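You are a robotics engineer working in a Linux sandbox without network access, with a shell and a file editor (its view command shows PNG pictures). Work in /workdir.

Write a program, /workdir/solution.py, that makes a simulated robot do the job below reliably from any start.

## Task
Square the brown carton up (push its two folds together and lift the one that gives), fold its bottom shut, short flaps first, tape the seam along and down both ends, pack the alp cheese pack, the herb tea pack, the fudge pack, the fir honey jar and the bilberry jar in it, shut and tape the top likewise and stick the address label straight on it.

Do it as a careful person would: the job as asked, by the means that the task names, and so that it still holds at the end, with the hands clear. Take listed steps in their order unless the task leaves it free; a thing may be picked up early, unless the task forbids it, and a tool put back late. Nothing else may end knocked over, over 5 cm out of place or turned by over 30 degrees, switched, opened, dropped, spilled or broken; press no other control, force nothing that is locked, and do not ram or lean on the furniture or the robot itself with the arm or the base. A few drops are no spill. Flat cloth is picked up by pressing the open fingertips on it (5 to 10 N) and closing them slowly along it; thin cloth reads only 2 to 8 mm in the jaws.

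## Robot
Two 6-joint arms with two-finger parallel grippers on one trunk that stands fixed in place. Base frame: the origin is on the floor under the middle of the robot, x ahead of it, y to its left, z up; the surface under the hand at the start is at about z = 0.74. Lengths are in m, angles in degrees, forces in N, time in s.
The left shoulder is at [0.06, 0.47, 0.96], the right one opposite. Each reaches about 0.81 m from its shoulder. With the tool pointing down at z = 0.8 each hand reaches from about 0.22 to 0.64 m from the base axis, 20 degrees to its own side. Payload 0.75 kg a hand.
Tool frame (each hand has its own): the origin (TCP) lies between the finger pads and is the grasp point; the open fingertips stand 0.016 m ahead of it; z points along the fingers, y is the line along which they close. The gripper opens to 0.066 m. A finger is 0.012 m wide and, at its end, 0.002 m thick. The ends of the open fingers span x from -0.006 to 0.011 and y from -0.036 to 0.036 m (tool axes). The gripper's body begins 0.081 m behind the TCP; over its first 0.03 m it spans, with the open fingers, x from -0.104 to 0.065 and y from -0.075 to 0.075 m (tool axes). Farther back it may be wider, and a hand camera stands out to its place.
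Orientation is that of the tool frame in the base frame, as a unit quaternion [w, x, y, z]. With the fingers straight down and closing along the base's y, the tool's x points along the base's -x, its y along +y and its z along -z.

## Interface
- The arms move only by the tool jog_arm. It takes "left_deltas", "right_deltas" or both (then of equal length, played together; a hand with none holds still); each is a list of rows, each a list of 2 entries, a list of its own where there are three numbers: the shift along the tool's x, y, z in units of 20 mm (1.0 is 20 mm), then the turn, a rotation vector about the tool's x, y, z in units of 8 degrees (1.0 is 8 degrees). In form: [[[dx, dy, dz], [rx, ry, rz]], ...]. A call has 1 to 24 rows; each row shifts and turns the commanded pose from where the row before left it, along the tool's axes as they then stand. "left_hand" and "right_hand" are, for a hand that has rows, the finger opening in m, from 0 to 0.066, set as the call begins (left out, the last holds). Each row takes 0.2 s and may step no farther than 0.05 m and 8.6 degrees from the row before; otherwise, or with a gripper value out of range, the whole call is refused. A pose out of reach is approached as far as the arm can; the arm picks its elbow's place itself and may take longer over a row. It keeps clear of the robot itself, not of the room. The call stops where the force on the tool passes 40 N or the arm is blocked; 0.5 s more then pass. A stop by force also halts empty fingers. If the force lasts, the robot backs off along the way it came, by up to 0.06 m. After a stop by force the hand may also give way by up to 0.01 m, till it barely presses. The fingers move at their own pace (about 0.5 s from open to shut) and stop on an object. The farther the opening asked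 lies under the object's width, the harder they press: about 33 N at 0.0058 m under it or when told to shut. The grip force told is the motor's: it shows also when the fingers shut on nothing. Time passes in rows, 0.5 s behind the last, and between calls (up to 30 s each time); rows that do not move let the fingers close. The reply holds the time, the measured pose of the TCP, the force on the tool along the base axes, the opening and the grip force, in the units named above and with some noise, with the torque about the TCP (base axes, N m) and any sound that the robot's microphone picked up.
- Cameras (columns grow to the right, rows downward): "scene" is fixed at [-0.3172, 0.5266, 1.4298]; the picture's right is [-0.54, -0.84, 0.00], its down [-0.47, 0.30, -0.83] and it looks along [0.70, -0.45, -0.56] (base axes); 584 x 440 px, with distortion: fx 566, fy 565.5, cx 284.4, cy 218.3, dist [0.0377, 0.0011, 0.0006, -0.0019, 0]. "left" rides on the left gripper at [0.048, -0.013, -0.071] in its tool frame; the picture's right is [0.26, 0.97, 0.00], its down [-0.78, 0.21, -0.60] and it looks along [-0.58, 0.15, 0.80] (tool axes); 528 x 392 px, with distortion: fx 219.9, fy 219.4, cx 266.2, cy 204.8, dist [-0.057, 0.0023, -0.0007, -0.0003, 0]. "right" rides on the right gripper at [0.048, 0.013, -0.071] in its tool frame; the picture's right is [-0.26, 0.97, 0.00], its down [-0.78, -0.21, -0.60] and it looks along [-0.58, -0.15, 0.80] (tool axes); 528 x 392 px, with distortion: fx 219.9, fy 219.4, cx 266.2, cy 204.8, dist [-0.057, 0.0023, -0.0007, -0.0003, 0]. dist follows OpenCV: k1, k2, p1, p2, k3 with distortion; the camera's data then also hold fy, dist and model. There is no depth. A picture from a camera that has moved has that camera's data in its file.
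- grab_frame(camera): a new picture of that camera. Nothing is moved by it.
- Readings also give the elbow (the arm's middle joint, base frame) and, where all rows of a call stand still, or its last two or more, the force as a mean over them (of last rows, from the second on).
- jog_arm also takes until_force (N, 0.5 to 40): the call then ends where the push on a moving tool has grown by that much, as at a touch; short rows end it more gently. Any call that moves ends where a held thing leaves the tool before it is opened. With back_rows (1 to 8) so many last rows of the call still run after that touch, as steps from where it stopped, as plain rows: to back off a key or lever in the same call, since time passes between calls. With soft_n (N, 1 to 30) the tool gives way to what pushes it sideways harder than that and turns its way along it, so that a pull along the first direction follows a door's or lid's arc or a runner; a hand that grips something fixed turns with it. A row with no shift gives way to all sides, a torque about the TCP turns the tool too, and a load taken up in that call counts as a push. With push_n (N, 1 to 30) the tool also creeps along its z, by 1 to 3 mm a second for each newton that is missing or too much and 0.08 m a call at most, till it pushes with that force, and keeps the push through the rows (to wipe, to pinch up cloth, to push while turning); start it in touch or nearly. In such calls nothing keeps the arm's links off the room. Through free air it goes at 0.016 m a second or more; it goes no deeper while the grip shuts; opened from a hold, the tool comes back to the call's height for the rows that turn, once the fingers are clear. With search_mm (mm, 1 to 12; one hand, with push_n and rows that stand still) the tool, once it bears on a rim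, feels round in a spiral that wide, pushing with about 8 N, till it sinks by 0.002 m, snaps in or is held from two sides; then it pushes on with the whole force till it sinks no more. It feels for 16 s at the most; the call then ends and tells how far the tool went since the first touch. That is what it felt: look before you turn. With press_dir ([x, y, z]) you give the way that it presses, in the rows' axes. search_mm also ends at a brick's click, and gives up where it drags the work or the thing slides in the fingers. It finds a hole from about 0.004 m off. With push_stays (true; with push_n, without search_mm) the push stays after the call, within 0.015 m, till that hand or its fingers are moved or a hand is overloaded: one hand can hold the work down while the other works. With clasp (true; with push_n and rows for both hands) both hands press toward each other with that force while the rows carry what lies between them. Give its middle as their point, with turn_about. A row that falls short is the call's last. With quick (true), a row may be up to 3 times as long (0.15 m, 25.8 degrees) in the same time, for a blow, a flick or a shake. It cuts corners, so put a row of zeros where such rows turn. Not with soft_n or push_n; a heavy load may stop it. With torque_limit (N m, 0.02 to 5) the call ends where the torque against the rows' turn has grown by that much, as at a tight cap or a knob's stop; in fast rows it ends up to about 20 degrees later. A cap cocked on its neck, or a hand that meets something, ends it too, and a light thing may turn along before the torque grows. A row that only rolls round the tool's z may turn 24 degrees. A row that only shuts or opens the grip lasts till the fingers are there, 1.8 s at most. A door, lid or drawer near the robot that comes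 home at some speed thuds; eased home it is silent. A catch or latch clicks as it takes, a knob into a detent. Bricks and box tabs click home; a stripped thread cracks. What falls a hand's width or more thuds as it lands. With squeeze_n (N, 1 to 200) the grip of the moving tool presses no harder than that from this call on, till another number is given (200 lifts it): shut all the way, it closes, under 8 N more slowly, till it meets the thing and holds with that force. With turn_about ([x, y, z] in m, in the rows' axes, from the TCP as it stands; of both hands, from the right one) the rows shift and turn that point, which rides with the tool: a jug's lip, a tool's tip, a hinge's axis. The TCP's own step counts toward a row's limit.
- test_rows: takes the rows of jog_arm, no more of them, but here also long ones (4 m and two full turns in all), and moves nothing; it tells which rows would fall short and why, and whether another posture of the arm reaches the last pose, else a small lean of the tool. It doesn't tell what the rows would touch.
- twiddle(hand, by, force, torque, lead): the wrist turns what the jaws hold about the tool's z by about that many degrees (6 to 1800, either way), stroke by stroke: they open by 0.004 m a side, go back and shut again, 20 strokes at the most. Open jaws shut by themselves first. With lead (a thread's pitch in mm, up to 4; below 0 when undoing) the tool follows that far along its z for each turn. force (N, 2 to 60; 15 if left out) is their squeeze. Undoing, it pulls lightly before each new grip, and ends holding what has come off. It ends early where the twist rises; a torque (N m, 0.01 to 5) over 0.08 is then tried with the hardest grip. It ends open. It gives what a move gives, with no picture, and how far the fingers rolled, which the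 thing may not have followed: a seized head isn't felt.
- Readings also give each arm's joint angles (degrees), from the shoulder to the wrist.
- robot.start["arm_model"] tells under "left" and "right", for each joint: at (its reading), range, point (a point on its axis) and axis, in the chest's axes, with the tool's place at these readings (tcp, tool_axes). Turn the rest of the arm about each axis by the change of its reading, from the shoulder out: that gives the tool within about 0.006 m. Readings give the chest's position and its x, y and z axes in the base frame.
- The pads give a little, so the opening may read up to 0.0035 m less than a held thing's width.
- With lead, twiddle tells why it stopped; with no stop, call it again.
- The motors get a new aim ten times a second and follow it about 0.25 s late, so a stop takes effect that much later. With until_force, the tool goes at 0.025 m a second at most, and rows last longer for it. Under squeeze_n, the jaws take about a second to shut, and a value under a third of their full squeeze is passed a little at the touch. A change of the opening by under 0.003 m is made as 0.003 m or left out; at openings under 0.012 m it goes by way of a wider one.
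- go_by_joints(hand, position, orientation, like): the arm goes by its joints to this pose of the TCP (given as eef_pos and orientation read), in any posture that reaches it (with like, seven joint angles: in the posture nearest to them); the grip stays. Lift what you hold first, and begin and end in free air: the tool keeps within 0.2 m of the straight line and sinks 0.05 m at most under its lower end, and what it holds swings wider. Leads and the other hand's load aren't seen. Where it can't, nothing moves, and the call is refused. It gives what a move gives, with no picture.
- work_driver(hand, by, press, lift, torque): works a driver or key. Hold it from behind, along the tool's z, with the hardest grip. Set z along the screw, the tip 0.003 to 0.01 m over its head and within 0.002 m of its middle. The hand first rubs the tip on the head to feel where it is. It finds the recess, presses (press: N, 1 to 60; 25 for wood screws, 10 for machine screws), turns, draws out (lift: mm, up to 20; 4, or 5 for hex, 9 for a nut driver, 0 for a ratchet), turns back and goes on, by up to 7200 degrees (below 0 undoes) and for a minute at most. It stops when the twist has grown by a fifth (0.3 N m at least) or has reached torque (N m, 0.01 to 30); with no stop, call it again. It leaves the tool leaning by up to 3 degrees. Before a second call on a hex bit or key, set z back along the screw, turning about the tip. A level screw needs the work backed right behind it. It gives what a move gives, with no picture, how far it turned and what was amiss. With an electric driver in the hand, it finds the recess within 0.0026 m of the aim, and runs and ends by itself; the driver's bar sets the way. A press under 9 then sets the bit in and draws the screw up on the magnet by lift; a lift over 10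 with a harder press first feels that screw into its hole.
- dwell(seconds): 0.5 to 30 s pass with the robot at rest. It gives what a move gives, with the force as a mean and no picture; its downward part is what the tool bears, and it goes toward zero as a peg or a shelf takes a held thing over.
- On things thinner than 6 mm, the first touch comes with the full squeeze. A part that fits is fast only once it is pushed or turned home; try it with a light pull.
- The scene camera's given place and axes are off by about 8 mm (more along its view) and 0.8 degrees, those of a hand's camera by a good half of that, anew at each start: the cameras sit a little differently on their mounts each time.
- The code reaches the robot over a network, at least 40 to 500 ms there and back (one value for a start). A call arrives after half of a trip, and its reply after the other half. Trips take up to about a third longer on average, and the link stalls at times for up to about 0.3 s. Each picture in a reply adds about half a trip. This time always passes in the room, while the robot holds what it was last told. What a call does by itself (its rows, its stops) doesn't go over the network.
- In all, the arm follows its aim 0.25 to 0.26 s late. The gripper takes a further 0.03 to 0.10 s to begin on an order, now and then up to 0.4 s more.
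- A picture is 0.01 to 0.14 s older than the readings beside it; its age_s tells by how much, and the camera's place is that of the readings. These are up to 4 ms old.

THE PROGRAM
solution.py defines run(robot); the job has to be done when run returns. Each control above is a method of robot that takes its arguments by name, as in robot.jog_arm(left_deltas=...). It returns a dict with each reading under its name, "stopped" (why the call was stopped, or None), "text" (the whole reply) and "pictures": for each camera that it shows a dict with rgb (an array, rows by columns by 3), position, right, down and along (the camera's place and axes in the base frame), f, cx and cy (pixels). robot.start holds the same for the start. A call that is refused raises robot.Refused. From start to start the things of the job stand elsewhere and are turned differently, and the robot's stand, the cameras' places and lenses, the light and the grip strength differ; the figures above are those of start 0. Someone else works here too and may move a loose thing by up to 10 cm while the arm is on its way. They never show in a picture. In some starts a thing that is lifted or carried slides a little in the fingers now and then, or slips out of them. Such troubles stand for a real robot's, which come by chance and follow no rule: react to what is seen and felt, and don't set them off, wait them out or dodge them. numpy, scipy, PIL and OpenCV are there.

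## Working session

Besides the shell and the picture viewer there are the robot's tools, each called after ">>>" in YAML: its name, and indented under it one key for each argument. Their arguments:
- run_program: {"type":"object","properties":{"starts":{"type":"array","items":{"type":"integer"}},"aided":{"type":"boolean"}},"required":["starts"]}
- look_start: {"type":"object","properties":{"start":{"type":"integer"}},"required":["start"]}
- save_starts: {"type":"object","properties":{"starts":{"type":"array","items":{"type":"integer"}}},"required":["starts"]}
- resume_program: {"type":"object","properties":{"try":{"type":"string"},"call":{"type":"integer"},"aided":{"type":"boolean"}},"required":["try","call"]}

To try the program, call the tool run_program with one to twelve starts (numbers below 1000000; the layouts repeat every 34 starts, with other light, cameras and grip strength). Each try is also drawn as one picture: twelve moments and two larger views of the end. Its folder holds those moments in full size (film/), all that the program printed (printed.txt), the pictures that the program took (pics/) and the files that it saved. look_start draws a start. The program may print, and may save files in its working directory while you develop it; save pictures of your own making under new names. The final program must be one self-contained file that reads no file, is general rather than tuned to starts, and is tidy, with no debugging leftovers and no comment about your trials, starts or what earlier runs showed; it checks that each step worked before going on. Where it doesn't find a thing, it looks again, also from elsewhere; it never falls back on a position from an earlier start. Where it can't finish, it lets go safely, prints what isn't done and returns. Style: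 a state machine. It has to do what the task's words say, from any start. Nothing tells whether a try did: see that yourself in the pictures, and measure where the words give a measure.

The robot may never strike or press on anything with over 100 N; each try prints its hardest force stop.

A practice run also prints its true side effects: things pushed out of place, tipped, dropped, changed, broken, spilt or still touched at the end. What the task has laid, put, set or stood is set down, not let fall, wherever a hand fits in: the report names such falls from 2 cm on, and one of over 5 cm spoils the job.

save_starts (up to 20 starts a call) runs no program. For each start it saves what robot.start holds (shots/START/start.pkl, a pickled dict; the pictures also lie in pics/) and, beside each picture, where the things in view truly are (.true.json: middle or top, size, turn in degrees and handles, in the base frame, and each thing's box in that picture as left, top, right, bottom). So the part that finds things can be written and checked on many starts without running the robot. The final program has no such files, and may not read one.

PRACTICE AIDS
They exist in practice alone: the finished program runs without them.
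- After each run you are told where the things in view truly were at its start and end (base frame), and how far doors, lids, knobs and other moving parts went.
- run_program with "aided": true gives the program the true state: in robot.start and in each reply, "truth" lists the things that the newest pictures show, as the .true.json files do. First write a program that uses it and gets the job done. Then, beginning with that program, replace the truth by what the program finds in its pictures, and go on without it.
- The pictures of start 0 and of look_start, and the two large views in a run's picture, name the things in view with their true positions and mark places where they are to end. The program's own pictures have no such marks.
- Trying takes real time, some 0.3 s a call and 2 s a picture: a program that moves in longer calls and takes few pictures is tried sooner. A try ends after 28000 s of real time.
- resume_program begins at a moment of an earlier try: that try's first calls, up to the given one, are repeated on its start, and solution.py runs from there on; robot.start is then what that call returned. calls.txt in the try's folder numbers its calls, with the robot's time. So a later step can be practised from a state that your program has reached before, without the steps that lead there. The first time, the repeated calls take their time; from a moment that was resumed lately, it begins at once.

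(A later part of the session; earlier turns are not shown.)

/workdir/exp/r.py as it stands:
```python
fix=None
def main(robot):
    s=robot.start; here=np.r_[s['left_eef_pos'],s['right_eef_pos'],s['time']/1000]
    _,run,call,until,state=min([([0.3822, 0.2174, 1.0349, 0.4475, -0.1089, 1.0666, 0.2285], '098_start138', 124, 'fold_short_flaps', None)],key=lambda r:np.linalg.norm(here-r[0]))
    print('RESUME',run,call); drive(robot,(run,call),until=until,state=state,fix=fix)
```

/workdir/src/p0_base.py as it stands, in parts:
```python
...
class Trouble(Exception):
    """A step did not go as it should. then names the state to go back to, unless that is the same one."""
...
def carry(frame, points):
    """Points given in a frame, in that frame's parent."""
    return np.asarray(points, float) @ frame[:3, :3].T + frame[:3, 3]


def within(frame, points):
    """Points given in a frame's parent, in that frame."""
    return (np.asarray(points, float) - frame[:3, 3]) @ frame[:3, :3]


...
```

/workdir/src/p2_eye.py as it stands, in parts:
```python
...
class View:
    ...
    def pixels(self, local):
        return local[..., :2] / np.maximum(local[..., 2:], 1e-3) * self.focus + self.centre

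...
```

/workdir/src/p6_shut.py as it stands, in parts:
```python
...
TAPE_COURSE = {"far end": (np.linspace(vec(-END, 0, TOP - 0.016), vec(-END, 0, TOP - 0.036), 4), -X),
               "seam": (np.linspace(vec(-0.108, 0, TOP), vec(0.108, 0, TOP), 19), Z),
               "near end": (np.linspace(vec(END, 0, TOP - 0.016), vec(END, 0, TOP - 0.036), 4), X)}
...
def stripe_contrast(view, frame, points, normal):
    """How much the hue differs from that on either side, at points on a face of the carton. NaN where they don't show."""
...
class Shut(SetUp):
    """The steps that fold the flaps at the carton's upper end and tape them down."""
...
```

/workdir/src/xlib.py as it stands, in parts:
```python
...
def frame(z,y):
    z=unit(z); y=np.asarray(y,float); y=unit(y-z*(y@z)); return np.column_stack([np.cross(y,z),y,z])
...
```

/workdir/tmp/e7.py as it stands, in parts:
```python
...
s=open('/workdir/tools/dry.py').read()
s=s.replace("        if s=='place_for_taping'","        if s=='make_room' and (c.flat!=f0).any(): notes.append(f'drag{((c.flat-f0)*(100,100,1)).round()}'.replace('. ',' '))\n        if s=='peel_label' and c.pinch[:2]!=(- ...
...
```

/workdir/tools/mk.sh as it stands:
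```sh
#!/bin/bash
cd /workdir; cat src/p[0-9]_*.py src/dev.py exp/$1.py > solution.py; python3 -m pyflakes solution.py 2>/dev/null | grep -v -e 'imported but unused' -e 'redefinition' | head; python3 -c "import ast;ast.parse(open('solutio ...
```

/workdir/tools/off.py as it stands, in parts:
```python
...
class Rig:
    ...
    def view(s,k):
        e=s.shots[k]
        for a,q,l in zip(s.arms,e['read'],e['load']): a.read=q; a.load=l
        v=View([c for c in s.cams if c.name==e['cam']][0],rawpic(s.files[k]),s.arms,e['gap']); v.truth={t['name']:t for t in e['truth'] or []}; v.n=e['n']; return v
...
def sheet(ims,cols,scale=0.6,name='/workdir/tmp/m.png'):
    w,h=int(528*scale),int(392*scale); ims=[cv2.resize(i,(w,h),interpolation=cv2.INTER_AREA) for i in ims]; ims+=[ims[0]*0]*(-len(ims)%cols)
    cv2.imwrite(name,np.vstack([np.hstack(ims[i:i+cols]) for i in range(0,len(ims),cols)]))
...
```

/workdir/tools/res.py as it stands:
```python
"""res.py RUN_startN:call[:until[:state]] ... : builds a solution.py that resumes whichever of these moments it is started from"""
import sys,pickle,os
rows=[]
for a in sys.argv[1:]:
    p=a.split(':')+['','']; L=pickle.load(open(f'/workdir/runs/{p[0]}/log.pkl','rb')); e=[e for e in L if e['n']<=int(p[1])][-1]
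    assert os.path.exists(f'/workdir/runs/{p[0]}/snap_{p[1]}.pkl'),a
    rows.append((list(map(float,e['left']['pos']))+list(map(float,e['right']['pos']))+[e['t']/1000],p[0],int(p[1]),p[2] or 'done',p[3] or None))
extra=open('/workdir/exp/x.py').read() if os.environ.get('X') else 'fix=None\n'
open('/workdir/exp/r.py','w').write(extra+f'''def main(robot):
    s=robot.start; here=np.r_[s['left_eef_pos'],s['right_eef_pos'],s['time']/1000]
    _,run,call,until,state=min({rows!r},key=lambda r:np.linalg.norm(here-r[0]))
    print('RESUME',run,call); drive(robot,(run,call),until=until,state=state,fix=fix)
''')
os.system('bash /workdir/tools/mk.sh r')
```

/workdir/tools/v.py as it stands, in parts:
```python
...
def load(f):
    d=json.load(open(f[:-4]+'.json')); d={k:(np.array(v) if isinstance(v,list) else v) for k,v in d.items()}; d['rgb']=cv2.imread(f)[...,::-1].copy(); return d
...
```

```bash
cd /workdir; cat > tmp/lat.py <<'E'
import glob,re,sys,numpy as np
rows=[]
for f in sorted(sum((glob.glob(f'/workdir/runs/{p}_*/printed.txt') for p in sys.argv[1:]),[])):
    cur=None
    for l in open(f):
        m=re.match(r'\[(\d+) \d+s\] \[(\S+) (\S+) (\S+) ?\].*true \[(\S+) (\S+) (\S+)\] own \[(\S+) (\S+) (\S+)\] box \[(\S+) (\S+) (\S+)\] (\S+)',l)
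        if not m: continue
        g=m.groups(); key=(g[1],g[2])
        if key==('-0.148','-0.058'): cur={'run':f.split('/')[-2],'top':int(g[12])<840,'az':g[13],'xy':g[10:12]}; rows.append(cur)
        if cur is not None: cur[key]=(int(g[4]),int(g[5]),int(g[6]),int(g[8]))
keys=[('-0.136','-0.042'),('-0.136','-0.008'),('-0.075','0.012'),('0.02','0.012'),('0.115','0.012'),('0.136','-0.012'),('0.136','-0.025'),('0.136','-0.04'),('0.136','-0.054')]
for top in False,True:
    print('top' if top else 'bottom')
    for r in rows:
        if r['top']==top: print(r['run'],r['xy'],r['az'],' '.join(f"{r[k][1]:3d}/{r[k][3]:<3d}" if k in r else '   -   ' for k in keys),'| z',r.get(keys[0],[0]*3)[2],r.get(keys[-1],[0]*3)[2])
E
python3 tmp/lat.py 096 098 101; ls runs/101_start173/pics | sed -n '1,200p' | awk -F_ '$1>=296 && $1<=306' | grep png
```

```text
bottom
096_start125 ('347', '-45') 155   5/4     1/1     2/0     3/-2    0/-6   -1/-9   -4/-12  -6/-15  -8/-15 | z -41 -51
096_start126 ('339', '-45') 153   3/1     1/0     1/-2    3/-2   -2/-7   -1/-10  -5/-13  -6/-14  -9/-15 | z -41 -57
096_start127 ('337', '-24') 155   4/2     0/-2    3/1    -1/-2   -7/-8   -8/-11  -9/-12 -11/-14 -15/-14 | z -40 -50
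096_start128 ('335', '-41') 154   2/2     2/0    -2/-3    2/-2   -3/-8   -1/-10  -4/-11  -4/-14  -6/-13 | z -46 -58
096_start129 ('347', '-45') 157   4/2     1/-1    4/0     4/0    -3/-8  -10/-10 -11/-10 -16/-15 -18/-17 | z -37 -41
096_start130 ('346', '-31') 156   0/1    -3/-1    2/0     4/1     1/-7   -1/-11  -3/-13  -5/-15  -6/-14 | z -39 -51
096_start131 ('345', '-37') 155   6/2     2/0     1/-3    4/-3    0/-5    0/-12  -4/-12  -5/-13  -7/-14 | z -49 -59
096_start132 ('336', '-43') 156   7/3     3/-1    4/1     6/-2   -3/-7   -4/-10  -6/-12  -7/-14  -7/-15 | z -42 -55
096_start133 ('360', '-62') 152  -2/4    -4/1    -2/-1   -1/0    -3/-6  -10/-11 -11/-12 -13/-13 -11/-11 | z -44 -47
096_start134 ('350', '-38') 154   5/5     0/0    -1/-4    4/-2    2/-5    1/-12  -1/-11  -4/-13  -3/-13 | z -53 -62
098_start135 ('341', '-44') 155   3/1     1/1     2/0     2/-1   -3/-9   -8/-11  -9/-11 -14/-14 -15/-15 | z -34 -48
098_start136 ('339', '-47') 156   5/3     2/-1    4/-2    4/1     0/-8    1/-10   0/-13  -4/-14  -3/-15 | z -43 -53
098_start137 ('340', '-39') 156   2/0     0/-1    4/1     5/2     0/-5    1/-11  -1/-13  -1/-14  -2/-15 | z -42 -54
098_start139 ('346', '-39') 154   1/3    -3/0     3/1     2/0    -2/-6   -7/-11 -10/-13 -11/-15 -11/-15 | z -41 -48
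098_start140 ('338', '-47') 155   5/2     1/-1    2/0     4/1    -3/-6   -4/-9   -4/-12  -7/-13  -7/-13 | z -42 -49
098_start141 ('329', '-33') 154   2/1     0/-1    4/2     2/-1   -1/-7   -4/-10  -4/-11  -6/-14  -9/-15 | z -40 -52
098_start142 ('346', '-35') 156   3/1     0/-1    4/0     4/0    -1/-6   -9/-11 -10/-13 -14/-13 -12/-15 | z -50 -56
098_start144 ('347', '-47') 155   4/2     3/-1    1/0     3/0    -1/-7   -5/-11  -7/-12  -9/-15 -13/-16 | z -43 -55
098_start155 ('389', '-73') 151  -3/3    -7/0     1/1     3/1    -1/-7   -7/-9  -11/-12 -16/-15 -15/-16 | z -39 -43
098_start158 ('347', '-37') 156   2/1     2/0     4/2     4/1    -2/-6   -5/-10  -8/-14  -8/-14  -9/-15 | z -37 -51
098_start163 ('339', '-41') 155   1/1     0/-1    2/1     3/0    -4/-7    0/-11  -1/-14  -2/-14  -1/-15 | z -40 -54
101_start171 ('337', '-43') 156   3/1     1/1     2/0     5/0     0/-5   -7/-10 -10/-12 -10/-13 -11/-13 | z -40 -51
101_start173 ('349', '-42') 156   2/2    -2/0    -1/-3    0/-1   -3/-7   -5/-10  -9/-12 -12/-13 -11/-14 | z -49 -51
top
096_start125 ('365', '-18') 157   9/9     1/0    -3/-3    3/1    -2/-7   -5/-13  -4/-14  -4/-13  -4/-13 | z -49 -57
096_start126 ('360', '-14') 153   3/5    -1/0    -2/-1   -1/-3   -7/-7   -7/-12  -8/-14  -4/-14  -5/-14 | z -48 -60
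096_start127 ('352', '-23') 155   9/9    -2/-2   -3/-3   -2/-2   -7/-7   -9/-12  -9/-13 -11/-15 -10/-15 | z -48 -58
096_start128 ('353', '-28') 155   5/6    -2/-2    0/0    -2/-2   -8/-8   -8/-11 -10/-12 -13/-15 -14/-15 | z -45 -56
096_start129 ('371', '-16') 157   7/7     2/0    -1/-1    1/0    -5/-7  -12/-12 -11/-13 -14/-15 -13/-15 | z -49 -53
096_start130 ('367', '-7') 157   6/5     1/0    -6/-7    0/-1   -3/-6   -5/-12  -6/-13 -10/-16  -9/-15 | z -51 -56
096_start131 ('360', '-9') 156  10/13   -2/1    -9/-4   -4/-1  -10/-6  -15/-11 -20/-16 -19/-13 -20/-13 | z -52 -61
096_start132 ('358', '-25') 155   6/7    -2/-2   -1/-2   -2/-2   -5/-7   -9/-11 -11/-13 -14/-15 -11/-14 | z -50 -59
096_start133 ('364', '-17') 158   5/7     1/0    -4/-3    0/0    -4/-6   -6/-12  -8/-13 -10/-15 -11/-15 | z -50 -53
096_start134 ('366', '-21') 153   6/8    -3/-2   -4/-5   -1/-2   -3/-6   -2/-12  -3/-12  -3/-14  -7/-17 | z -53 -55
098_start135 ('365', '-12') 153  11/8    -1/-1    0/-3    3/-1   -5/-7   -3/-12  -4/-13  -5/-14  -5/-14 | z -53 -63
098_start136 ('376', '-23') 156   7/6     1/-2    1/-1    0/0    -3/-6   -5/-11  -5/-12  -8/-16  -7/-15 | z -48 -55
098_start137 ('358', '-18') 154   5/5     1/-1    0/-1    3/-1   -2/-6   -5/-11  -5/-13  -9/-16 -10/-14 | z -49 -59
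098_start139 ('357', '-23') 157   6/5     1/-1   -4/-6    0/-3   -5/-6   -8/-10 -10/-11 -12/-14 -14/-15 | z -52 -55
098_start140 ('356', '-22') 153   1/1     1/0     3/2     0/-1   -5/-7   -3/-11  -4/-12  -5/-14  -7/-15 | z -35 -48
098_start140 ('356', '-22') 153   3/2    -3/-3    6/4     0/0    -5/-9   -3/-11  -2/-11  -5/-14  -5/-15 | z -40 -40
098_start140 ('356', '-22') 153   4/5    -2/-1   -1/-1   -2/-2   -3/-4    0/-10  -3/-12  -3/-12  -1/-11 | z -44 -53
098_start141 ('352', '-27') 156   3/3    -1/0    -5/-5    0/-1   -5/-5   -7/-12  -8/-13  -8/-12  -8/-12 | z -49 -56
098_start142 ('357', '-8') 156   7/7     0/-1   -3/-3    1/-2    1/-4   -4/-12  -3/-13  -7/-15  -6/-14 | z -53 -59
098_start144 ('371', '-27') 157   9/6     5/2    -6/-6    0/-2   -5/-7   -9/-12  -9/-14 -10/-15 -10/-14 | z -49 -60
098_start155 ('401', '-63') 153   7/8     0/0    -4/-3   -4/-2   -9/-6  -13/-12 -14/-13 -16/-16 -17/-15 | z -46 -55
098_start158 ('368', '-14') 157   7/7    -2/-1   -2/-2    0/-1   -6/-7   -7/-12  -6/-12  -8/-15  -8/-15 | z -48 -55
098_start163 ('354', '-32') 155   6/6    -1/-1    0/-2    2/-2   -3/-6   -8/-12  -8/-13 -10/-16 -10/-16 | z -47 -57
101_start171 ('360', '-23') 154   7/6     2/1     0/-1    2/0    -3/-7   -2/-11  -4/-12  -6/-14  -9/-17 | z -46 -51
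101_start173 ('358', '-20') 154   7/7     0/-1   -3/-4    0/-2   -7/-8   -8/-13  -8/-14  -9/-13  -7/-13 | z -49 -56
```

```bash
cd /workdir; ls -d runs/0[6-9][0-9]_* | sed 's/_start.*//' | uniq -c | awk '{printf "%s:%s ",$2,$1}' | sed 's/runs\///g'; echo; python3 tmp/lat.py '07[0-9]' '08[0-4]' '08[7-9]' '09[0-3]' | cut -c1-140 | awk 'NR%2==1 || /^top|^bottom/' | head -90; for d in src_ctx1[4-9] src_ctx2*; do echo $d $(grep -h -A2 "def wrist_flex" $d/*.py | tail -1); done
```

```text
060:1 061:1 062:1 063:1 064:1 065:1 066:1 067:1 068:1 069:1 070:6 071:10 072:1 073:12 074:1 075:1 076:1 077:12 078:12 079:12 080:8 081:12 082:4 083:1 084:1 085:1 086:1 087:1 088:1 089:1 090:1 091:1 092:1 093:1 094:1 095:12 096:12 097:1 098:12 099:1 
bottom
070_start14 ('333', '-72') 158 -13/3   -16/0    -8/7    -8/2   -15/-5  -21/-8  -22/-11 -18/-13 -20/-14 | z -37 8
070_start8 ('346', '-36') 158   5/1     1/-1   13/6    13/3    12/-6   28/-6   33/-7   36/-10  38/-11 | z -44 -43
070_start8 ('356', '-55') 157   5/2     2/-1   12/7     6/1     1/-6    0/-6   -4/-8   -7/-11  -8/-11 | z -41 -51
071_start16 ('397', '-42') 147   3/-1    3/-1   13/8     8/-1    4/-5     -       -       -       -    | z -49 0
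071_start16 ('402', '-53') 151   3/3     2/0    12/11    8/4     3/-4    6/-7    2/-9    1/-10   0/-10 | z -35 -55
071_start20 ('326', '6') 161   5/1     3/0    13/7    13/2     4/-4   -4/-7   -5/-8   -6/-9   -4/-8  | z -39 -45
071_start3 ('342', '-47') 153   1/2    -1/-1    9/3     6/-3    8/-4    6/-6    3/-7    2/-9   -1/-12 | z -49 -51
071_start7 ('340', '-38') 155  -2/-2   -2/-2    4/7     7/1     7/-2     -       -       -       -    | z -42 0
073_start0 ('343', '-43') 153   5/2     3/0     4/1     7/2    12/-4   37/-8   43/-7   46/-10  47/-12 | z -49 -58
073_start1 ('345', '-44') 153   4/1     2/0    13/8     8/1     2/-3   -2/-7   -4/-8   -6/-10  -5/-10 | z -38 -50
073_start14 ('337', '-26') 162   9/3     5/0    14/7    11/3     4/-3   -4/-7   -6/-9   -7/-10  -4/-9  | z -41 -48
073_start27 ('350', '-53') 156  -8/2    -9/0     1/7     2/3    -4/-5    8/-5    6/-8    4/-11   5/-12 | z -40 -46
073_start6 ('339', '-39') 155   3/1    -2/-2   10/6     9/1    13/-3   31/-8   42/-7   41/-10  42/-9  | z -48 -44
073_start7 ('346', '-56') 157   4/1     1/-2    9/4    13/2    13/-2   21/-8   28/-8   30/-9   32/-8  | z -47 -60
073_start7 ('348', '-56') 158   1/0     5/-1   14/8    14/2    15/-4   24/-8   25/-8   26/-9   27/-9  | z -41 -50
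073_start8 ('380', '-52') 154   3/0     5/1    14/8    10/2     6/-5    8/-5    8/-8    4/-12   6/-12 | z -42 -52
074_start7 ('346', '-57') 156   0/-3    1/-2    4/0     4/0     5/-3   23/-7   25/-8   28/-9   27/-10 | z -40 -61
075_start7 ('346', '-56') 157   2/0     2/-1    4/-1    8/0     5/-4   23/-8   26/-7   27/-11  27/-11 | z -43 -59
077_start10 ('361', '-58') 151  -4/-1   -4/-2    1/-1    5/0     6/-5   13/-6   14/-8    9/-10   9/-10 | z -48 -64
077_start12 ('349', '-54') 156   3/4    -1/1     0/0     3/1     0/-5    9/-4    4/-8    3/-10   5/-9  | z -39 -49
077_start17 ('355', '-56') 157   1/1    -2/0     3/1     4/0    -1/-5   -2/-6   -5/-8   -4/-9   -6/-8  | z -40 -46
077_start22 ('346', '-29') 157   3/4     0/-1    1/0     5/1     3/-5   10/-7    9/-7   10/-7   10/-7  | z -43 -57
077_start24 ('368', '-49') 152   7/2     4/0     3/1     3/-1   -2/-6   -2/-6   -1/-7   -7/-10  -7/-11 | z -39 -46
078_start25 ('343', '-31') 155   1/1     2/1     5/2     6/2    -2/-9   -6/-12 -10/-15 -12/-17 -12/-18 | z -40 -41
078_start28 ('347', '-32') 156   1/3     0/0    -1/-2    4/1     1/-6    0/-11  -2/-15  -2/-15  -3/-15 | z -43 -50
078_start30 ('344', '-38') 157   2/-1    2/-1    4/-1    3/1    -3/-5    3/-12   4/-14   3/-16   1/-18 | z -40 -61
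078_start5 ('332', '-33') 154   3/1     0/-2    3/2     4/-1   -1/-7   -1/-12  -6/-14  -7/-16  -8/-17 | z -39 -48
078_start9 ('333', '-37') 156   3/1     0/0     3/0     4/0     1/-6    1/-13   1/-14  -2/-16  -3/-18 | z -42 -54
079_start34 ('352', '-36') 157  -2/-2   -5/-3    2/1     4/1    -3/-8   -2/-13  -5/-14  -5/-16  -8/-17 | z -37 -52
079_start36 ('344', '-45') 154   2/0    -3/-2    4/-1    4/0    -3/-7   -1/-13  -4/-13  -5/-15  -6/-17 | z -42 -52
079_start40 ('346', '-37') 156   0/-1    0/0     3/-1    4/-1    1/-4   10/-13  10/-14   8/-16   6/-16 | z -46 -55
079_start48 ('332', '-37') 155  -1/4    -3/1    -4/0     2/0     2/-7  -10/-12 -11/-13 -13/-15 -14/-14 | z -39 -43
079_start58 ('343', '-48') 155   5/2     1/-1    5/0     3/0    -6/-9   -7/-12 -12/-15 -13/-16 -15/-17 | z -39 -48
082_start102 ('347', '-36') 156   9/4     4/-1    4/0     6/2    -1/-6   -5/-13  -5/-13  -6/-13  -6/-13 | z -47 -53
082_start107 ('332', '-33') 156   3/1     2/-1    7/2     4/0     0/-7    3/-13   2/-14   1/-15   2/-14 | z -39 -53
082_start108 ('355', '-54') 156  -3/1    -3/0    -1/1     2/0    -1/-8   15/-13  20/-14  20/-16  23/-16 | z -39 -49
top
071_start13 ('362', '-10') 154   6/6     0/1     3/3     1/-1   -1/-5    2/-7    1/-9   -2/-11  -3/-11 | z -50 -55
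071_start27 ('358', '-8') 156   5/6     0/0     4/3     3/0    -3/-5   -3/-7   -3/-7   -7/-12  -5/-11 | z -49 -53
073_start0 ('360', '-12') 154 -20/6   -27/-1  -16/7   -25/0   -32/-6  -34/-9  -35/-9  -38/-11 -37/-11 | z -42 -53
073_start1 ('370', '-14') 158  11/7     0/-2    4/1     5/2     1/-5    3/-10   5/-10   4/-11   5/-10 | z -52 -56
073_start20 ('371', '-17') 157   7/6    -3/-3    7/4     6/1     2/-4    1/-8    0/-9   -3/-12  -2/-11 | z -53 -53
073_start6 ('360', '-28') 158   3/3     1/0     3/0     5/3     5/-3   22/-5   23/-10  23/-12  23/-12 | z -53 -60
073_start9 ('367', '-10') 154   7/6     3/1     5/2     3/-1    3/-3    1/-6   -5/-10  -4/-13  -7/-16 | z -51 14
073_start9 ('366', '-9') 155   9/6     1/-1    5/3     5/0     1/-4    0/-5   -7/-11  -7/-14  -8/-14 | z -52 12
077_start10 ('364', '-12') 157   6/5     1/-1   -1/-3    3/0     0/-7    3/-9    3/-10   6/-9    6/-9  | z -51 -65
077_start11 ('346', '-26') 155   7/7     1/-1   -2/-5    4/0     2/-3    3/-8    3/-8    4/-8    2/-9  | z -51 -59
077_start15 ('366', '-12') 153   9/7    -1/-2   -1/-3    3/-2    3/-6    5/-8    4/-9    2/-12   4/-10 | z -50 -58
077_start21 ('351', '-20') 155   7/5     1/0     3/-2    0/-1    1/-5   11/-7   19/-7   20/-10  20/-10 | z -48 -52
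077_start23 ('371', '-12') 154   5/7    -2/-1   -5/-5    2/-1   -1/-5    4/-7    2/-9    0/-11   1/-11 | z -51 -55
077_start4 ('354', '-28') 155   6/6     2/0    -1/-3    2/-1    3/-5   34/-8   38/-9   40/-10  46/-10 | z -49 -54
078_start25 ('350', '-29') 157   3/5    -1/0    -2/-2    0/0    -6/-8   -9/-13 -10/-14 -15/-18 -15/-17 | z -49 -51
078_start28 ('360', '-6') 162  10/9     0/-1   -1/-4    3/0    -1/-5   -4/-14  -3/-15  -4/-16  -4/-16 | z -54 -55
078_start30 ('372', '-21') 153   3/5    -1/-1    1/-2    5/-1   -4/-7   -1/-15  -2/-17   0/-16   1/-17 | z -47 -59
078_start5 ('357', '-10') 156   7/7    -2/-1    0/-3    5/-1    0/-7    1/-13   1/-13   0/-16   0/-16 | z -51 -51
078_start9 ('356', '-32') 156   6/2     2/1    -2/-5    4/0     1/-6   -4/-14  -4/-17  -5/-17  -5/-18 | z -48 -59
079_start35 ('362', '-29') 153   7/7     2/1    -2/-3    3/-1    3/-4    4/-15   8/-13   8/-13  11/-13 | z -48 -66
079_start37 ('370', '-25') 157   5/5    -1/-1    0/-1    2/0    -5/-6  -10/-14 -11/-15 -12/-17 -13/-17 | z -51 -54
079_start41 ('361', '-36') 154   4/4     1/0     0/-4    3/-2   -1/-5   15/-15  19/-16  23/-14  25/-14 | z -50 -61
079_start52 ('368', '-29') 156   7/6     0/0    -1/-3    3/0     6/-6   17/-16  24/-16  27/-16  27/-16 | z -50 -54
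079_start67 ('373', '-27') 157   8/5     1/0    -1/-4    3/-1    0/-6   -1/-14  -3/-16  -2/-17  -2/-16 | z -50 -59
082_start104 ('352', '-29') 156   8/5     1/-1   -1/-4    1/-1   -5/-6   -4/-14   2/-14   0/-15  -2/-18 | z -49 -61
082_start108 ('357', '-36') 157   8/8     1/2    -2/-3    4/2    -1/-4   -5/-12  -8/-14  -7/-14  -7/-14 | z -51 -53
083_start108 ('357', '-37') 157   6/5     0/-2    1/-4    3/-2    6/-7   18/-14  25/-15  25/-17  25/-19 | z -49 -54
083_start108 ('361', '-38') 158   6/5     0/1     2/-5    6/1     5/-7   21/-13  25/-15  25/-17  28/-18 | z -52 -55
083_start108 ('363', '-38') 158   1/2     2/-1    5/1     6/1     1/-7   22/-18  23/-18  22/-19  24/-18 | z -42 -52
084_start52 ('373', '-30') 156   2/3    -1/0     1/1     1/2    -2/-8   21/-14  25/-15  28/-16  28/-17 | z -39 -53
084_start52 ('379', '-32') 158  -3/1    -7/-2    0/2    -2/0    -4/-7    6/-15   7/-17  12/-16  14/-16 | z -42 -52
084_start52 ('381', '-32') 158  -5/2    -9/-1   -5/-2   -1/1     1/-6   22/-16  19/-18  21/-18  20/-18 | z -41 -50
src_ctx14 return np.interp(tilt, (0, 50, 58, 63), (0.001, 0.004, 0.006, 0.012))
src_ctx15 return np.interp(tilt, (0, 50, 58, 63), (0.001, 0.004, 0.006, 0.012))
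src_ctx16 return np.interp(tilt, (0, 50, 58, 63), (0.001, 0.004, 0.006, 0.012))
src_ctx17 return np.interp(tilt, (0, 50, 58, 63), (0.001, 0.004, 0.006, 0.012))
src_ctx18 return np.interp(tilt, (0, 50, 58, 63), (0.001, 0.004, 0.008, 0.018))
src_ctx19 return np.interp(tilt, (0, 50, 58, 63), (0.001, 0.004, 0.008, 0.018))
src_ctx21a return np.interp(tilt, (0, 50, 58, 63), (0.001, 0.004, 0.008, 0.016))
src_ctx22a return np.interp(tilt, (0, 50, 58, 63), (0.001, 0.004, 0.008, 0.016))
src_ctx23agrep: src_ctx23a/*.py: No such file or directory
```

```bash
cd /workdir; ls src_ctx23a src_ctx22a | head -30; ls -la sol_ctx2*; ls runs/101_start173/ | tr '\n' ' '; cat > exp/x.py <<'E'
def fix(job):
    orig=Shut.check_tape
    def check(s):
        r=orig(s)
        if s.attempt<3: raise Trouble("forced", then="place_for_taping")
        return r
    Shut.check_tape=check
E
X=1 python3 tools/res.py 101_start173:296:turn_over
```

```text
src_ctx22a:
dev.py
p0_base.py
p1_arm.py
p2_eye.py
p3_things.py
p4_cell.py
p5_setup.py
p6_shut.py
p7_pack.py
p8_label.py
p9_job.py
xlib.py

src_ctx23a:
-rw-r--r-- 1 agent agent 146241 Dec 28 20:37 sol_ctx20a.py
-rw-r--r-- 1 agent agent 150336 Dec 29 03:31 sol_ctx21a.py
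calls.txt extra.pkl film film.png log.pkl pics printed.txt shots.pkl snap_0.pkl snap_125.pkl snap_129.pkl snap_149.pkl snap_183.pkl snap_200.pkl snap_204.pkl snap_219.pkl snap_287.pkl snap_296.pkl snap_306.pkl snap_328.pkl snap_353.pkl snap_381.pkl snap_392.pkl snap_41.pkl snap_413.pkl snap_424.pkl snap_439.pkl snap_451.pkl snap_470.pkl snap_482.pkl snap_500.pkl snap_513.pkl snap_528.pkl snap_551.pkl snap_593.pkl snap_597.pkl snap_609.pkl snap_680.pkl snap_689.pkl snap_699.pkl snap_712.pkl snap_732.pkl snap_75.pkl snap_782.pkl snap_784.pkl snap_94.pkl solution.py 
```

>>> resume_program:
  try: "101_start173"
  call: 296
  aided: true

```text
start 173: the program ran to its end; ended at 1110 s after 359 calls; force stops 0; side effects: none; picture: runs/102_start173/film.png
truly, at the start (base frame, m): alp cheese pack middle [0.333, 0.167, 0.761], turned 174.0 degrees; brown carton inside top [0.418, -0.015, 0.828], turned -90.0 degrees; herb tea pack middle [0.388, 0.36, 0.762], turned 97.0 degrees; fudge pack middle [0.648, 0.151, 0.756], turned 177.0 degrees; fir honey jar middle [0.596, 0.253, 0.764], turned 78.0 degrees; bilberry jar middle [0.526, 0.28, 0.764], turned 0.0 degrees; address label middle [0.443, -0.55, 0.815], turned -90.0 degrees; brown carton front bottom flap middle [0.369, -0.015, 0.742], turned to 0.0 degrees (shut 90.0, open 0.0); brown carton back bottom flap middle [0.369, -0.185, 0.752], turned to 0.0 degrees (shut 90.0, open 0.0); brown carton left bottom flap middle [0.373, 0.02, 0.749], turned to 0.0 degrees (shut 90.0, open 0.0); brown carton right bottom flap middle [0.373, -0.22, 0.745], turned to -0.0 degrees (shut 90.0, open 0.0); brown carton back wall middle [0.468, -0.185, 0.752], turned to 178.0 degrees (shut 90.0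, open 0.0); brown carton left wall middle [0.468, 0.02, 0.749], turned to 2.0 degrees (shut 90.0, open 0.0); brown carton right wall middle [0.468, -0.22, 0.745], turned to 2.0 degrees (shut 90.0, open 0.0); brown carton left top flap middle [0.563, 0.02, 0.749], turned to 0.0 degrees (shut 90.0, open 0.0); brown carton front top flap middle [0.567, -0.015, 0.742], turned to 0.0 degrees (shut 90.0, open 0.0)
truly, at the end (base frame, m): brown carton middle [0.335, -0.135, 0.881], turned -20.0 degrees; alp cheese pack middle [0.347, 0.22, 0.761], turned -150.0 degrees; brown carton inside top [0.364, -0.053, 0.931], turned -20.0 degrees; herb tea pack middle [0.388, 0.36, 0.762], turned 97.0 degrees; fudge pack middle [0.548, 0.438, 0.756], turned -90.0 degrees; fir honey jar middle [0.596, 0.253, 0.764], turned 78.0 degrees; bilberry jar middle [0.526, 0.28, 0.764], turned 0.0 degrees; address label middle [0.443, -0.55, 0.815], turned -90.0 degrees; brown carton right bottom flap middle [0.442, -0.08, 0.933], turned to 90.0 degrees (shut 90.0, open 0.0); brown carton left bottom flap middle [0.293, -0.029, 0.933], turned to 90.0 degrees (shut 90.0, open 0.0); brown carton right wall middle [0.482, -0.096, 0.881], turned to 87.8 degrees (shut 90.0, open 0.0); brown carton left wall middle [0.253, -0.013, 0.881], turned to 87.8 degrees (shut 90.0, open 0.0); brown carton front bottom flap middle [0.349, -0.094, 0.937], turned to 90.2 degrees (shut 90.0, open 0.0); brown carton back bottom flap middle [0.385, -0.015, 0.937], turned to 90.3 degrees (shut 90.0, open 0.0); brown carton back wall middle [0.4, 0.026, 0.881], turned to 92.2 degrees (shut 90.0, open 0.0); brown carton right top flap middle [0.482, -0.096, 0.787], turned to 0.0 degrees (shut 90.0, open 0.0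)
truly, parts that move: brown carton front bottom flap turns from 90 (shut) to 0 (open) degrees: 0 at the start, 0 to 90.3 on the way, 90.2 at the end; brown carton back bottom flap turns from 90 (shut) to 0 (open) degrees: 0 at the start, -2.6 to 90.3 on the way, 90.3 at the end; brown carton left bottom flap turns from 90 (shut) to 0 (open) degrees: 0 at the start, 0 to 145.6 on the way, 90 at the end; brown carton right bottom flap turns from 90 (shut) to 0 (open) degrees: -0 at the start, -0 to 147.3 on the way, 90 at the end; brown carton back wall turns from 90 (shut) to 0 (open) degrees: 178 at the start, 45 to 178 on the way, 92.2 at the end; brown carton left wall turns from 90 (shut) to 0 (open) degrees: 2 at the start, 2 to 135 on the way, 87.8 at the end; brown carton right wall turns from 90 (shut) to 0 (open) degrees: 2 at the start, 2 to 135 on the way, 87.8 at the end; brown carton left top flap turns from 90 (shut) to 0 (open) degrees: 0 at the start, 0 to 0 on the way, 0 at the end
```

```bash
cd /workdir; rmdir src_ctx23a; cp -r src src_ctx24a; grep -E "While|far end|seam|near end|place costs|tape gun|\] gun|gun off" runs/102_start173/printed.txt | cut -c1-170; python3 tmp/lat.py 102; cat tmp/tl.py; ls runs/102_start173/pics | grep png | tail -9
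```

```text
[306 539s] far end [48 41 45 47]
[306 539s] seam [69 71 66 64 65 64 64 64 62 60 55 50 54 57 59 62 63 66 67]
[306 539s] near end [77 72 75 73]
While trying to check the tape: forced.
[314 547s] place costs 0.88 0.04
[332 577s] thing tape gun [0.638 -0.487 -11.074] ([0.499, -0.408, 0.769], -11.0)
[336 582s] confirm tape gun [0.001 0.001] 0.72 519
[348 610s] gun [54.841 0.007 0.002 0 -0.002 0 -0.985 -0.107 0.161] 0.94 473 true [-176 -14 -11] own [-176 -3 -15] box [357 -55 881] 157 90 F [2 3 -7] [-5 3 2]
[415 713s] thing tape gun [0.658 -0.484 -9.879] ([0.517, -0.408, 0.769], -10.0)
[426 732s] far end [46 42 47 47]
[426 732s] seam [69 70 56 58 60 61 62 65 65 68 71 70 66 67 64 64 66 65 65]
[426 732s] near end [73 74 76 73]
While trying to check the tape: forced.
[434 740s] place costs 4.11 0.04
[451 770s] thing tape gun [0.657 -0.484 -10.281] ([0.517, -0.408, 0.769], -10.0)
[456 781s] confirm tape gun [0 -0.001] 0.72 533
[468 810s] gun [52.773 0.007 -0.003 0 -0.002 -0 -0.728 -0.034 0.322] 0.95 469 true [-177 -5 -6] own [-178 -3 -13] box [356 -54 881] 156 90 F [2 3 -5] [-5 3 2]
[532 912s] thing tape gun [0.677 -0.484 -8.651] ([0.534, -0.411, 0.769], -9.0)
[542 925s] far end [46 45 45 51]
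[542 925s] seam [69 68 65 65 65 65 63 62 58 57 52 46 47 51 56 60 62 64 65]
[542 925s] near end [75 74 75 73]
While trying to check the tape: forced.
[550 934s] place costs 8.17 0.04
[567 963s] thing tape gun [0.676 -0.486 -9.059] ([0.534, -0.411, 0.769], -9.0)
[571 968s] confirm tape gun [0 0] 0.73 514
[583 996s] gun [54.774 0.007 0.001 0 -0.002 0 -0.746 -0.103 0.315] 0.93 468 true [-178 -16 -9] own [-179 -3 -13] box [357 -54 881] 155 90 F [3 4 -6] [-5 2 -0]
[645 1097s] thing tape gun [0.699 -0.485 -8.27 ] ([0.556, -0.413, 0.769], -9.0)
[655 1109s] far end [43 42 47 44]
[655 1109s] seam [68 67 66 66 65 63 62 62 56 51 44 46 51 56 57 61 61 64 66]
[655 1109s] near end [73 72 69 67]
bottom
102_start173 ('356', '-55') 157   1/3    -3/-1   -1/0    -1/-1   -6/-7   -8/-7  -12/-11 -16/-14 -18/-15 | z -43 -51
102_start173 ('355', '-54') 156   0/4    -5/1     0/0     1/1    -3/-7  -16/-11 -17/-15 -17/-18 -19/-19 | z -37 10
102_start173 ('357', '-54') 155  -1/3    -3/2    -3/-1    0/-1    0/-6   -8/-8  -12/-11 -14/-12 -15/-13 | z -42 -45
top
import sys,cv2,numpy as np,glob
run=sys.argv[1]; cols=int(sys.argv[2]); sc=float(sys.argv[3]); ims=[]
for n in sys.argv[4:]:
    f=glob.glob(f'/workdir/runs/{run}/pics/{int(n):03d}_*.png')[0]
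    im=cv2.resize(cv2.imread(f),(int(528*sc),int(392*sc)),interpolation=cv2.INTER_AREA); cv2.putText(im,n,(4,16),0,0.55,(0,255,255),2); ims.append(im)
ims+=[ims[0]*0]*(-len(ims)%cols)
cv2.imwrite('/workdir/tmp/m.png',np.vstack([np.hstack(ims[i:i+cols]) for i in range(0,len(ims),cols)]))
685_right.png
686_scene.png
688_left.png
689_right.png
690_scene.png
692_left.png
693_scene.png
695_right.png
696_scene.png
```

```bash
cd /workdir; sed -n 1,175p src/p2_eye.py
```

```text
# ---------------------------------------------------------------- seeing

# Colours as ranges of log(R/G), log(B/G) and log(G), each measured from the colour of the table.
COLOURS = {
    "table": ((-0.1, -0.1, -1.5), (0.11, 0.1, 0.8)),
    "card": ((0.3, -2.5, -1.6), (1.25, 0.05, 1.2)),
    "yellow": ((0.12, -3, -1.2), (0.6, -0.3, 1.5)),
    "red": ((0.52, -0.16, -2), (3, 0.5, 1)),
    "green": ((-1, -1, -1.5), (0.1, -0.08, 1)),
    "white": ((0.1, 0, 0.08), (0.42, 0.45, 2)),
}


class Camera:
    def __init__(self, name, arm=None):
        self.name, self.arm = name, arm
        self.correction = np.zeros(6)       # how it sits off its given place: a shift and a rotation vector
        self.table_colour = np.zeros(3)


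def nudge(error):
    return pose(error[:3], rotation(error[3:]))


class View:
    """An undistorted picture, where it was taken from, and which parts of it the arms hide."""

    def __init__(self, camera, picture, arms, gaps):
        self.camera = camera
        self.focus = vec(picture["f"], picture.get("fy", picture["f"]))
        self.centre = vec(picture["cx"], picture["cy"])
        matrix = np.eye(3)
        matrix[[0, 1], [0, 1]], matrix[:2, 2] = self.focus, self.centre
        self.rgb = cv2.undistort(np.ascontiguousarray(picture["rgb"]), matrix, vec(*picture.get("dist", [0] * 5)))
        self.mount = pose(picture["position"], Rotation.from_matrix(
            np.column_stack([picture["right"], picture["down"], picture["along"]])).as_matrix())
        if camera.arm:
            self.read = camera.arm.read
            self.mount = np.linalg.inv(camera.arm.tool(self.read)) @ self.mount
        hidden = cv2.dilate((self.rgb.max(2) == 0).astype(np.uint8), np.ones((3, 3)))
        for arm, gap in zip(arms, gaps):
            self.blank_out(hidden, arm, gap)
        self.open = (hidden == 0).astype(np.float32)
        self.brightness = np.log(self.rgb.sum(2) + 30.0).astype(np.float32)
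        self.roughness = cv2.morphologyEx(cv2.GaussianBlur(self.brightness, (0, 0), 0.8), cv2.MORPH_GRADIENT, np.ones((3, 3)))
        self.maps = {}

    def blank_out(self, hidden, arm, gap):
        if arm is self.camera.arm:
            for side in (-1, 1):
                outline = [(a * width, side * (gap / 2 + y), z) for z, width, thick in FINGER_OUTLINE
                           for a in (-1, 1) for y in (-0.003, thick)]
                local = within(self.mount, outline)
                local[:, 2] = np.maximum(local[:, 2], 0.004)
                cv2.fillConvexPoly(hidden, cv2.convexHull(self.pixels(local).astype(np.int32)), 1)
            return
        centres, radii = arm.balls(arm.read + arm.offsets, gap, NO_LOAD)
        for point, radius in zip(within(self.frame(), centres[0]), radii + 0.012):
            if point[2] > 0.03:
                size = self.focus[0] * radius * np.linalg.norm(point) / point[2] ** 2
                cv2.circle(hidden, self.pixels(point).astype(int).tolist(), int(min(size, 300)), 1, -1)

    def frame(self, offsets=None, correction=None):
        camera = self.camera
        placed = self.mount @ nudge(camera.correction if correction is None else correction)
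        if camera.arm:
            return camera.arm.tool(self.read + (camera.arm.offsets if offsets is None else offsets)) @ placed
        return placed

    def pixels(self, local):
        return local[..., :2] / np.maximum(local[..., 2:], 1e-3) * self.focus + self.centre

    def rays(self, pixels):
        return np.column_stack([(pixels - self.centre) / self.focus, np.ones(len(pixels))])

    @staticmethod
    def sample(image, pixels):
        return map_coordinates(image, [pixels[..., 1], pixels[..., 0]], order=1)

    def tones(self):
        logs = np.log(cv2.GaussianBlur(self.rgb.astype(np.float32), (0, 0), 0.7) + 4)
        red, green, blue = np.moveaxis(logs, 2, 0)
        return np.dstack([red - green, blue - green, green]) - self.camera.table_colour.astype(np.float32)

    def likeness(self, colour):
        """How well each pixel fits a named colour, from 0 to 1."""
        if colour == "anything" and colour not in self.maps:
            self.maps[colour] = cv2.morphologyEx(1 - self.likeness("table"), cv2.MORPH_CLOSE, np.ones((5, 5)))
        if colour not in self.maps:
            low, high = np.array(COLOURS[colour], np.float32)
            tones = self.tones()
            burnt_out = 0.22 * np.clip((self.rgb[..., [0, 2, 1]] - np.float32(243)) / 8, 0, 1)     # may truly be brighter
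            inside = np.minimum(tones + burnt_out - low, high - tones) / np.array([0.12, 0.12, 0.3], np.float32)
            self.maps[colour] = np.clip(inside.min(2) + 0.5, 0, 1)
        return self.maps[colour]

    def shows(self, local):
        """Whether points before the camera are in plain view."""
        return (self.sample(self.open, self.pixels(local)) > 0.9) & (local[..., 2] > 0.03)

    def seen(self, colour, points):
        """The likeness at points in the room, and whether each of them is in plain view."""
        local = within(self.frame(), points)
        return self.sample(self.likeness(colour), self.pixels(local)), self.shows(local)


FINGER_OUTLINE = [(0.019, 0.011, 0.005), (-0.04, 0.032, 0.028), (-0.058, 0.034, 0.03)]


def balance(camera, views):
    """Learns the colour of the table in a camera's pictures, against which all other colours are judged."""
    camera.table_colour = np.zeros(3)
    tones = np.concatenate([view.tones()[view.open > 0][::7] for view in views if view.camera is camera])
    camera.table_colour = np.median(tones[(tones[:, 0] + tones[:, 1] < -0.24) & (tones[:, 2] > 3.7)], 0)


# A shape is an array of parallelograms, each given by a corner and the two sides that leave it.

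def placed(frame, shape):
    moved = shape @ frame[:3, :3].T
    moved[:, 0] += frame[:3, 3]
    return moved


def plate(low, high):
    """A level rectangle at the height of high."""
    return np.array([[(low[0], low[1], high[2]), (high[0] - low[0], 0, 0), (0, high[1] - low[1], 0)]], float)


def cuboid(low, high):
    low, sides = vec(*low), np.diag(vec(*high) - low)
    return np.array([(low + far * sides[k], sides[k - 1], sides[k - 2]) for k in range(3) for far in (0, 1)])


def disc(x, y, z, radius):
    rim = np.array([(x, y, z) + radius * 1.013 * heading(a) for a in np.arange(17) * 22.5])
    return np.array([(rim[k], rim[k + 1] - rim[k], rim[k + 9] - rim[k]) for k in range(8)])


def cylinder(radius, low, high):
    rim = np.array([radius * 1.013 * heading(a) + low * Z for a in np.arange(17) * 22.5])
    return np.concatenate([disc(0, 0, high, radius), [(a, b - a, (high - low) * Z) for a, b in zip(rim, rim[1:])]])


def first_hit(shape, rays):
    """The depth at which each ray from the origin first meets a shape."""
    corner, a, b = shape[:, 0], shape[:, 1], shape[:, 2]
    normal = np.cross(a, b)
    scale = (normal * normal).sum(1, keepdims=True)
    depth = (corner * normal).sum(1) / (rays @ normal.T + 1e-15)
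    hit = depth > 0
    for dual in np.cross(b, normal) / scale, np.cross(normal, a) / scale:
        hit &= np.abs(depth * (rays @ dual.T) - (corner * dual).sum(1) - 0.5) <= 0.5
    return np.where(hit, depth, np.inf).min(1)


def rim_marks(shape, spacing):
    """Marks along the sides of all faces: the face, and the weights of its corner and sides for place and way."""
    faces, places, ways = [], [], []
    for face, sides in enumerate(np.linalg.norm(shape[:, 1:], axis=2)):
        for k, far in itertools.product((0, 1), (0, 1)):
            count = int(sides[k] / spacing) + 1
            weights = np.ones((count, 3))
            weights[:, 1 + k], weights[:, 2 - k] = (np.arange(count) + 0.5) / count, far
            faces += [face] * count
            places.append(weights)
            ways += [np.eye(3)[1 + k]] * count
    return np.array(faces), np.vstack(places), np.array(ways)


def edges_in_sight(view, frame, shape, marks, hiders=(), creases=False):
    """The marks on a shape's outline (and creases): their numbers, their places before the camera, their
    outward normals in the picture, and which of them are on the outline."""
    faces, places, ways = marks
```

```bash
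cd /workdir; ls runs/101_start173/pics | grep png | awk -F_ '$1>=297 && $1<=307' | tr '\n' ' '; python3 tmp/tl.py 101_start173 3 0.9 $(ls runs/101_start173/pics | grep png | awk -F_ '$1>=297 && $1<=307 {print $1}')
```

```text
297_scene.png 299_scene.png 301_scene.png 303_scene.png 305_scene.png 307_scene.png 
```

```bash
cd /workdir; cat > tmp/chk.py <<'E'
import sys
exec(open('/workdir/tools/off.py').read())
run,n0,n1=sys.argv[1],int(sys.argv[2]),int(sys.argv[3])
ex=pickle.load(open(f'/workdir/runs/{run}/extra.pkl','rb')); r=Rig(run)
for a,o in zip(r.arms,ex['offsets']): a.offsets=o
for c,(k,t) in zip(r.cams,ex['cams']): c.correction,c.table_colour=k,t
fr=[f for f in ex['fits'] if f['n']<=n1][-1]['frame']; ims=[]
for k,e in enumerate(r.shots):
    if n0<e['n']<=n1:
        v=r.view(k); im=v.rgb[...,::-1].copy(); im[(v.open==0)&(np.indices(v.open.shape).sum(0)%4==0)]=(160,60,0)
        print(e['n'],e['cam'])
        for name,(p,nrm) in TAPE_COURSE.items():
            c=stripe_contrast(v,fr,p,nrm); print('    ',name,(c*100).round())
            for u in v.pixels(within(v.frame(),carry(fr,p[~np.isnan(c)]))): cv2.circle(im,tuple(int(x) for x in u),1,(0,0,255),-1)
        ims.append(im)
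sheet(ims,3,0.9)
E
python3 tmp/chk.py 101_start173 296 306; sed -n '/def inspect/,/def measure/p' src/p4_cell.py
```

```text
298 left
     far end [nan nan nan nan]
     seam [60. 63. 63. 64. 65. 65. 65. 63. 60. 59. 55. 49. 41. 32. 20.  9.  9. 15. 21.]
     near end [nan nan nan nan]
299 right
     far end [nan nan nan nan]
     seam [71. 70. 65. 66. 62. 58. 51. 43. 34. 25. 18. 13. 11. 10. 11. 14. 17. 20. 31.]
     near end [nan nan nan nan]
300 scene
     far end [nan nan nan nan]
     seam [nan nan nan nan nan nan nan nan nan nan nan nan nan nan nan nan nan nan nan]
     near end [nan nan nan nan]
302 left
     far end [nan nan nan nan]
     seam [nan nan 15. 16. 19. 22. 26. 32. 36. 41. 48. 52. 57. 59. 61. 62. 66. 65. 67.]
     near end [74. 71. 74. 75.]
303 scene
     far end [nan nan nan nan]
     seam [nan nan nan nan nan nan nan nan nan nan nan nan nan nan nan nan nan nan nan]
     near end [nan nan nan nan]
305 right
     far end [50. 46. 44. 47.]
     seam [ 7. 10.  7. 14. 23. 32. 38. 40. 40. 39. 37. nan nan nan nan nan nan nan nan]
     near end [nan nan nan nan]
306 scene
     far end [nan nan nan nan]
     seam [nan nan nan nan nan nan nan nan nan nan nan nan nan nan nan nan nan nan nan]
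     near end [nan nan nan nan]
    def inspect(self, shift=0.012, flaps=6, uppers=()):
        """Looks at the standing carton from both sides."""
        views = self.look_round(self.carton.frame[:3, 3] + 0.04 * Z, sights=self.carton.rims)
        self.find_carton(views, shift, 400 * shift, 4, flaps, uppers)
        return views

    def measure_flaps(self, *flaps):
```

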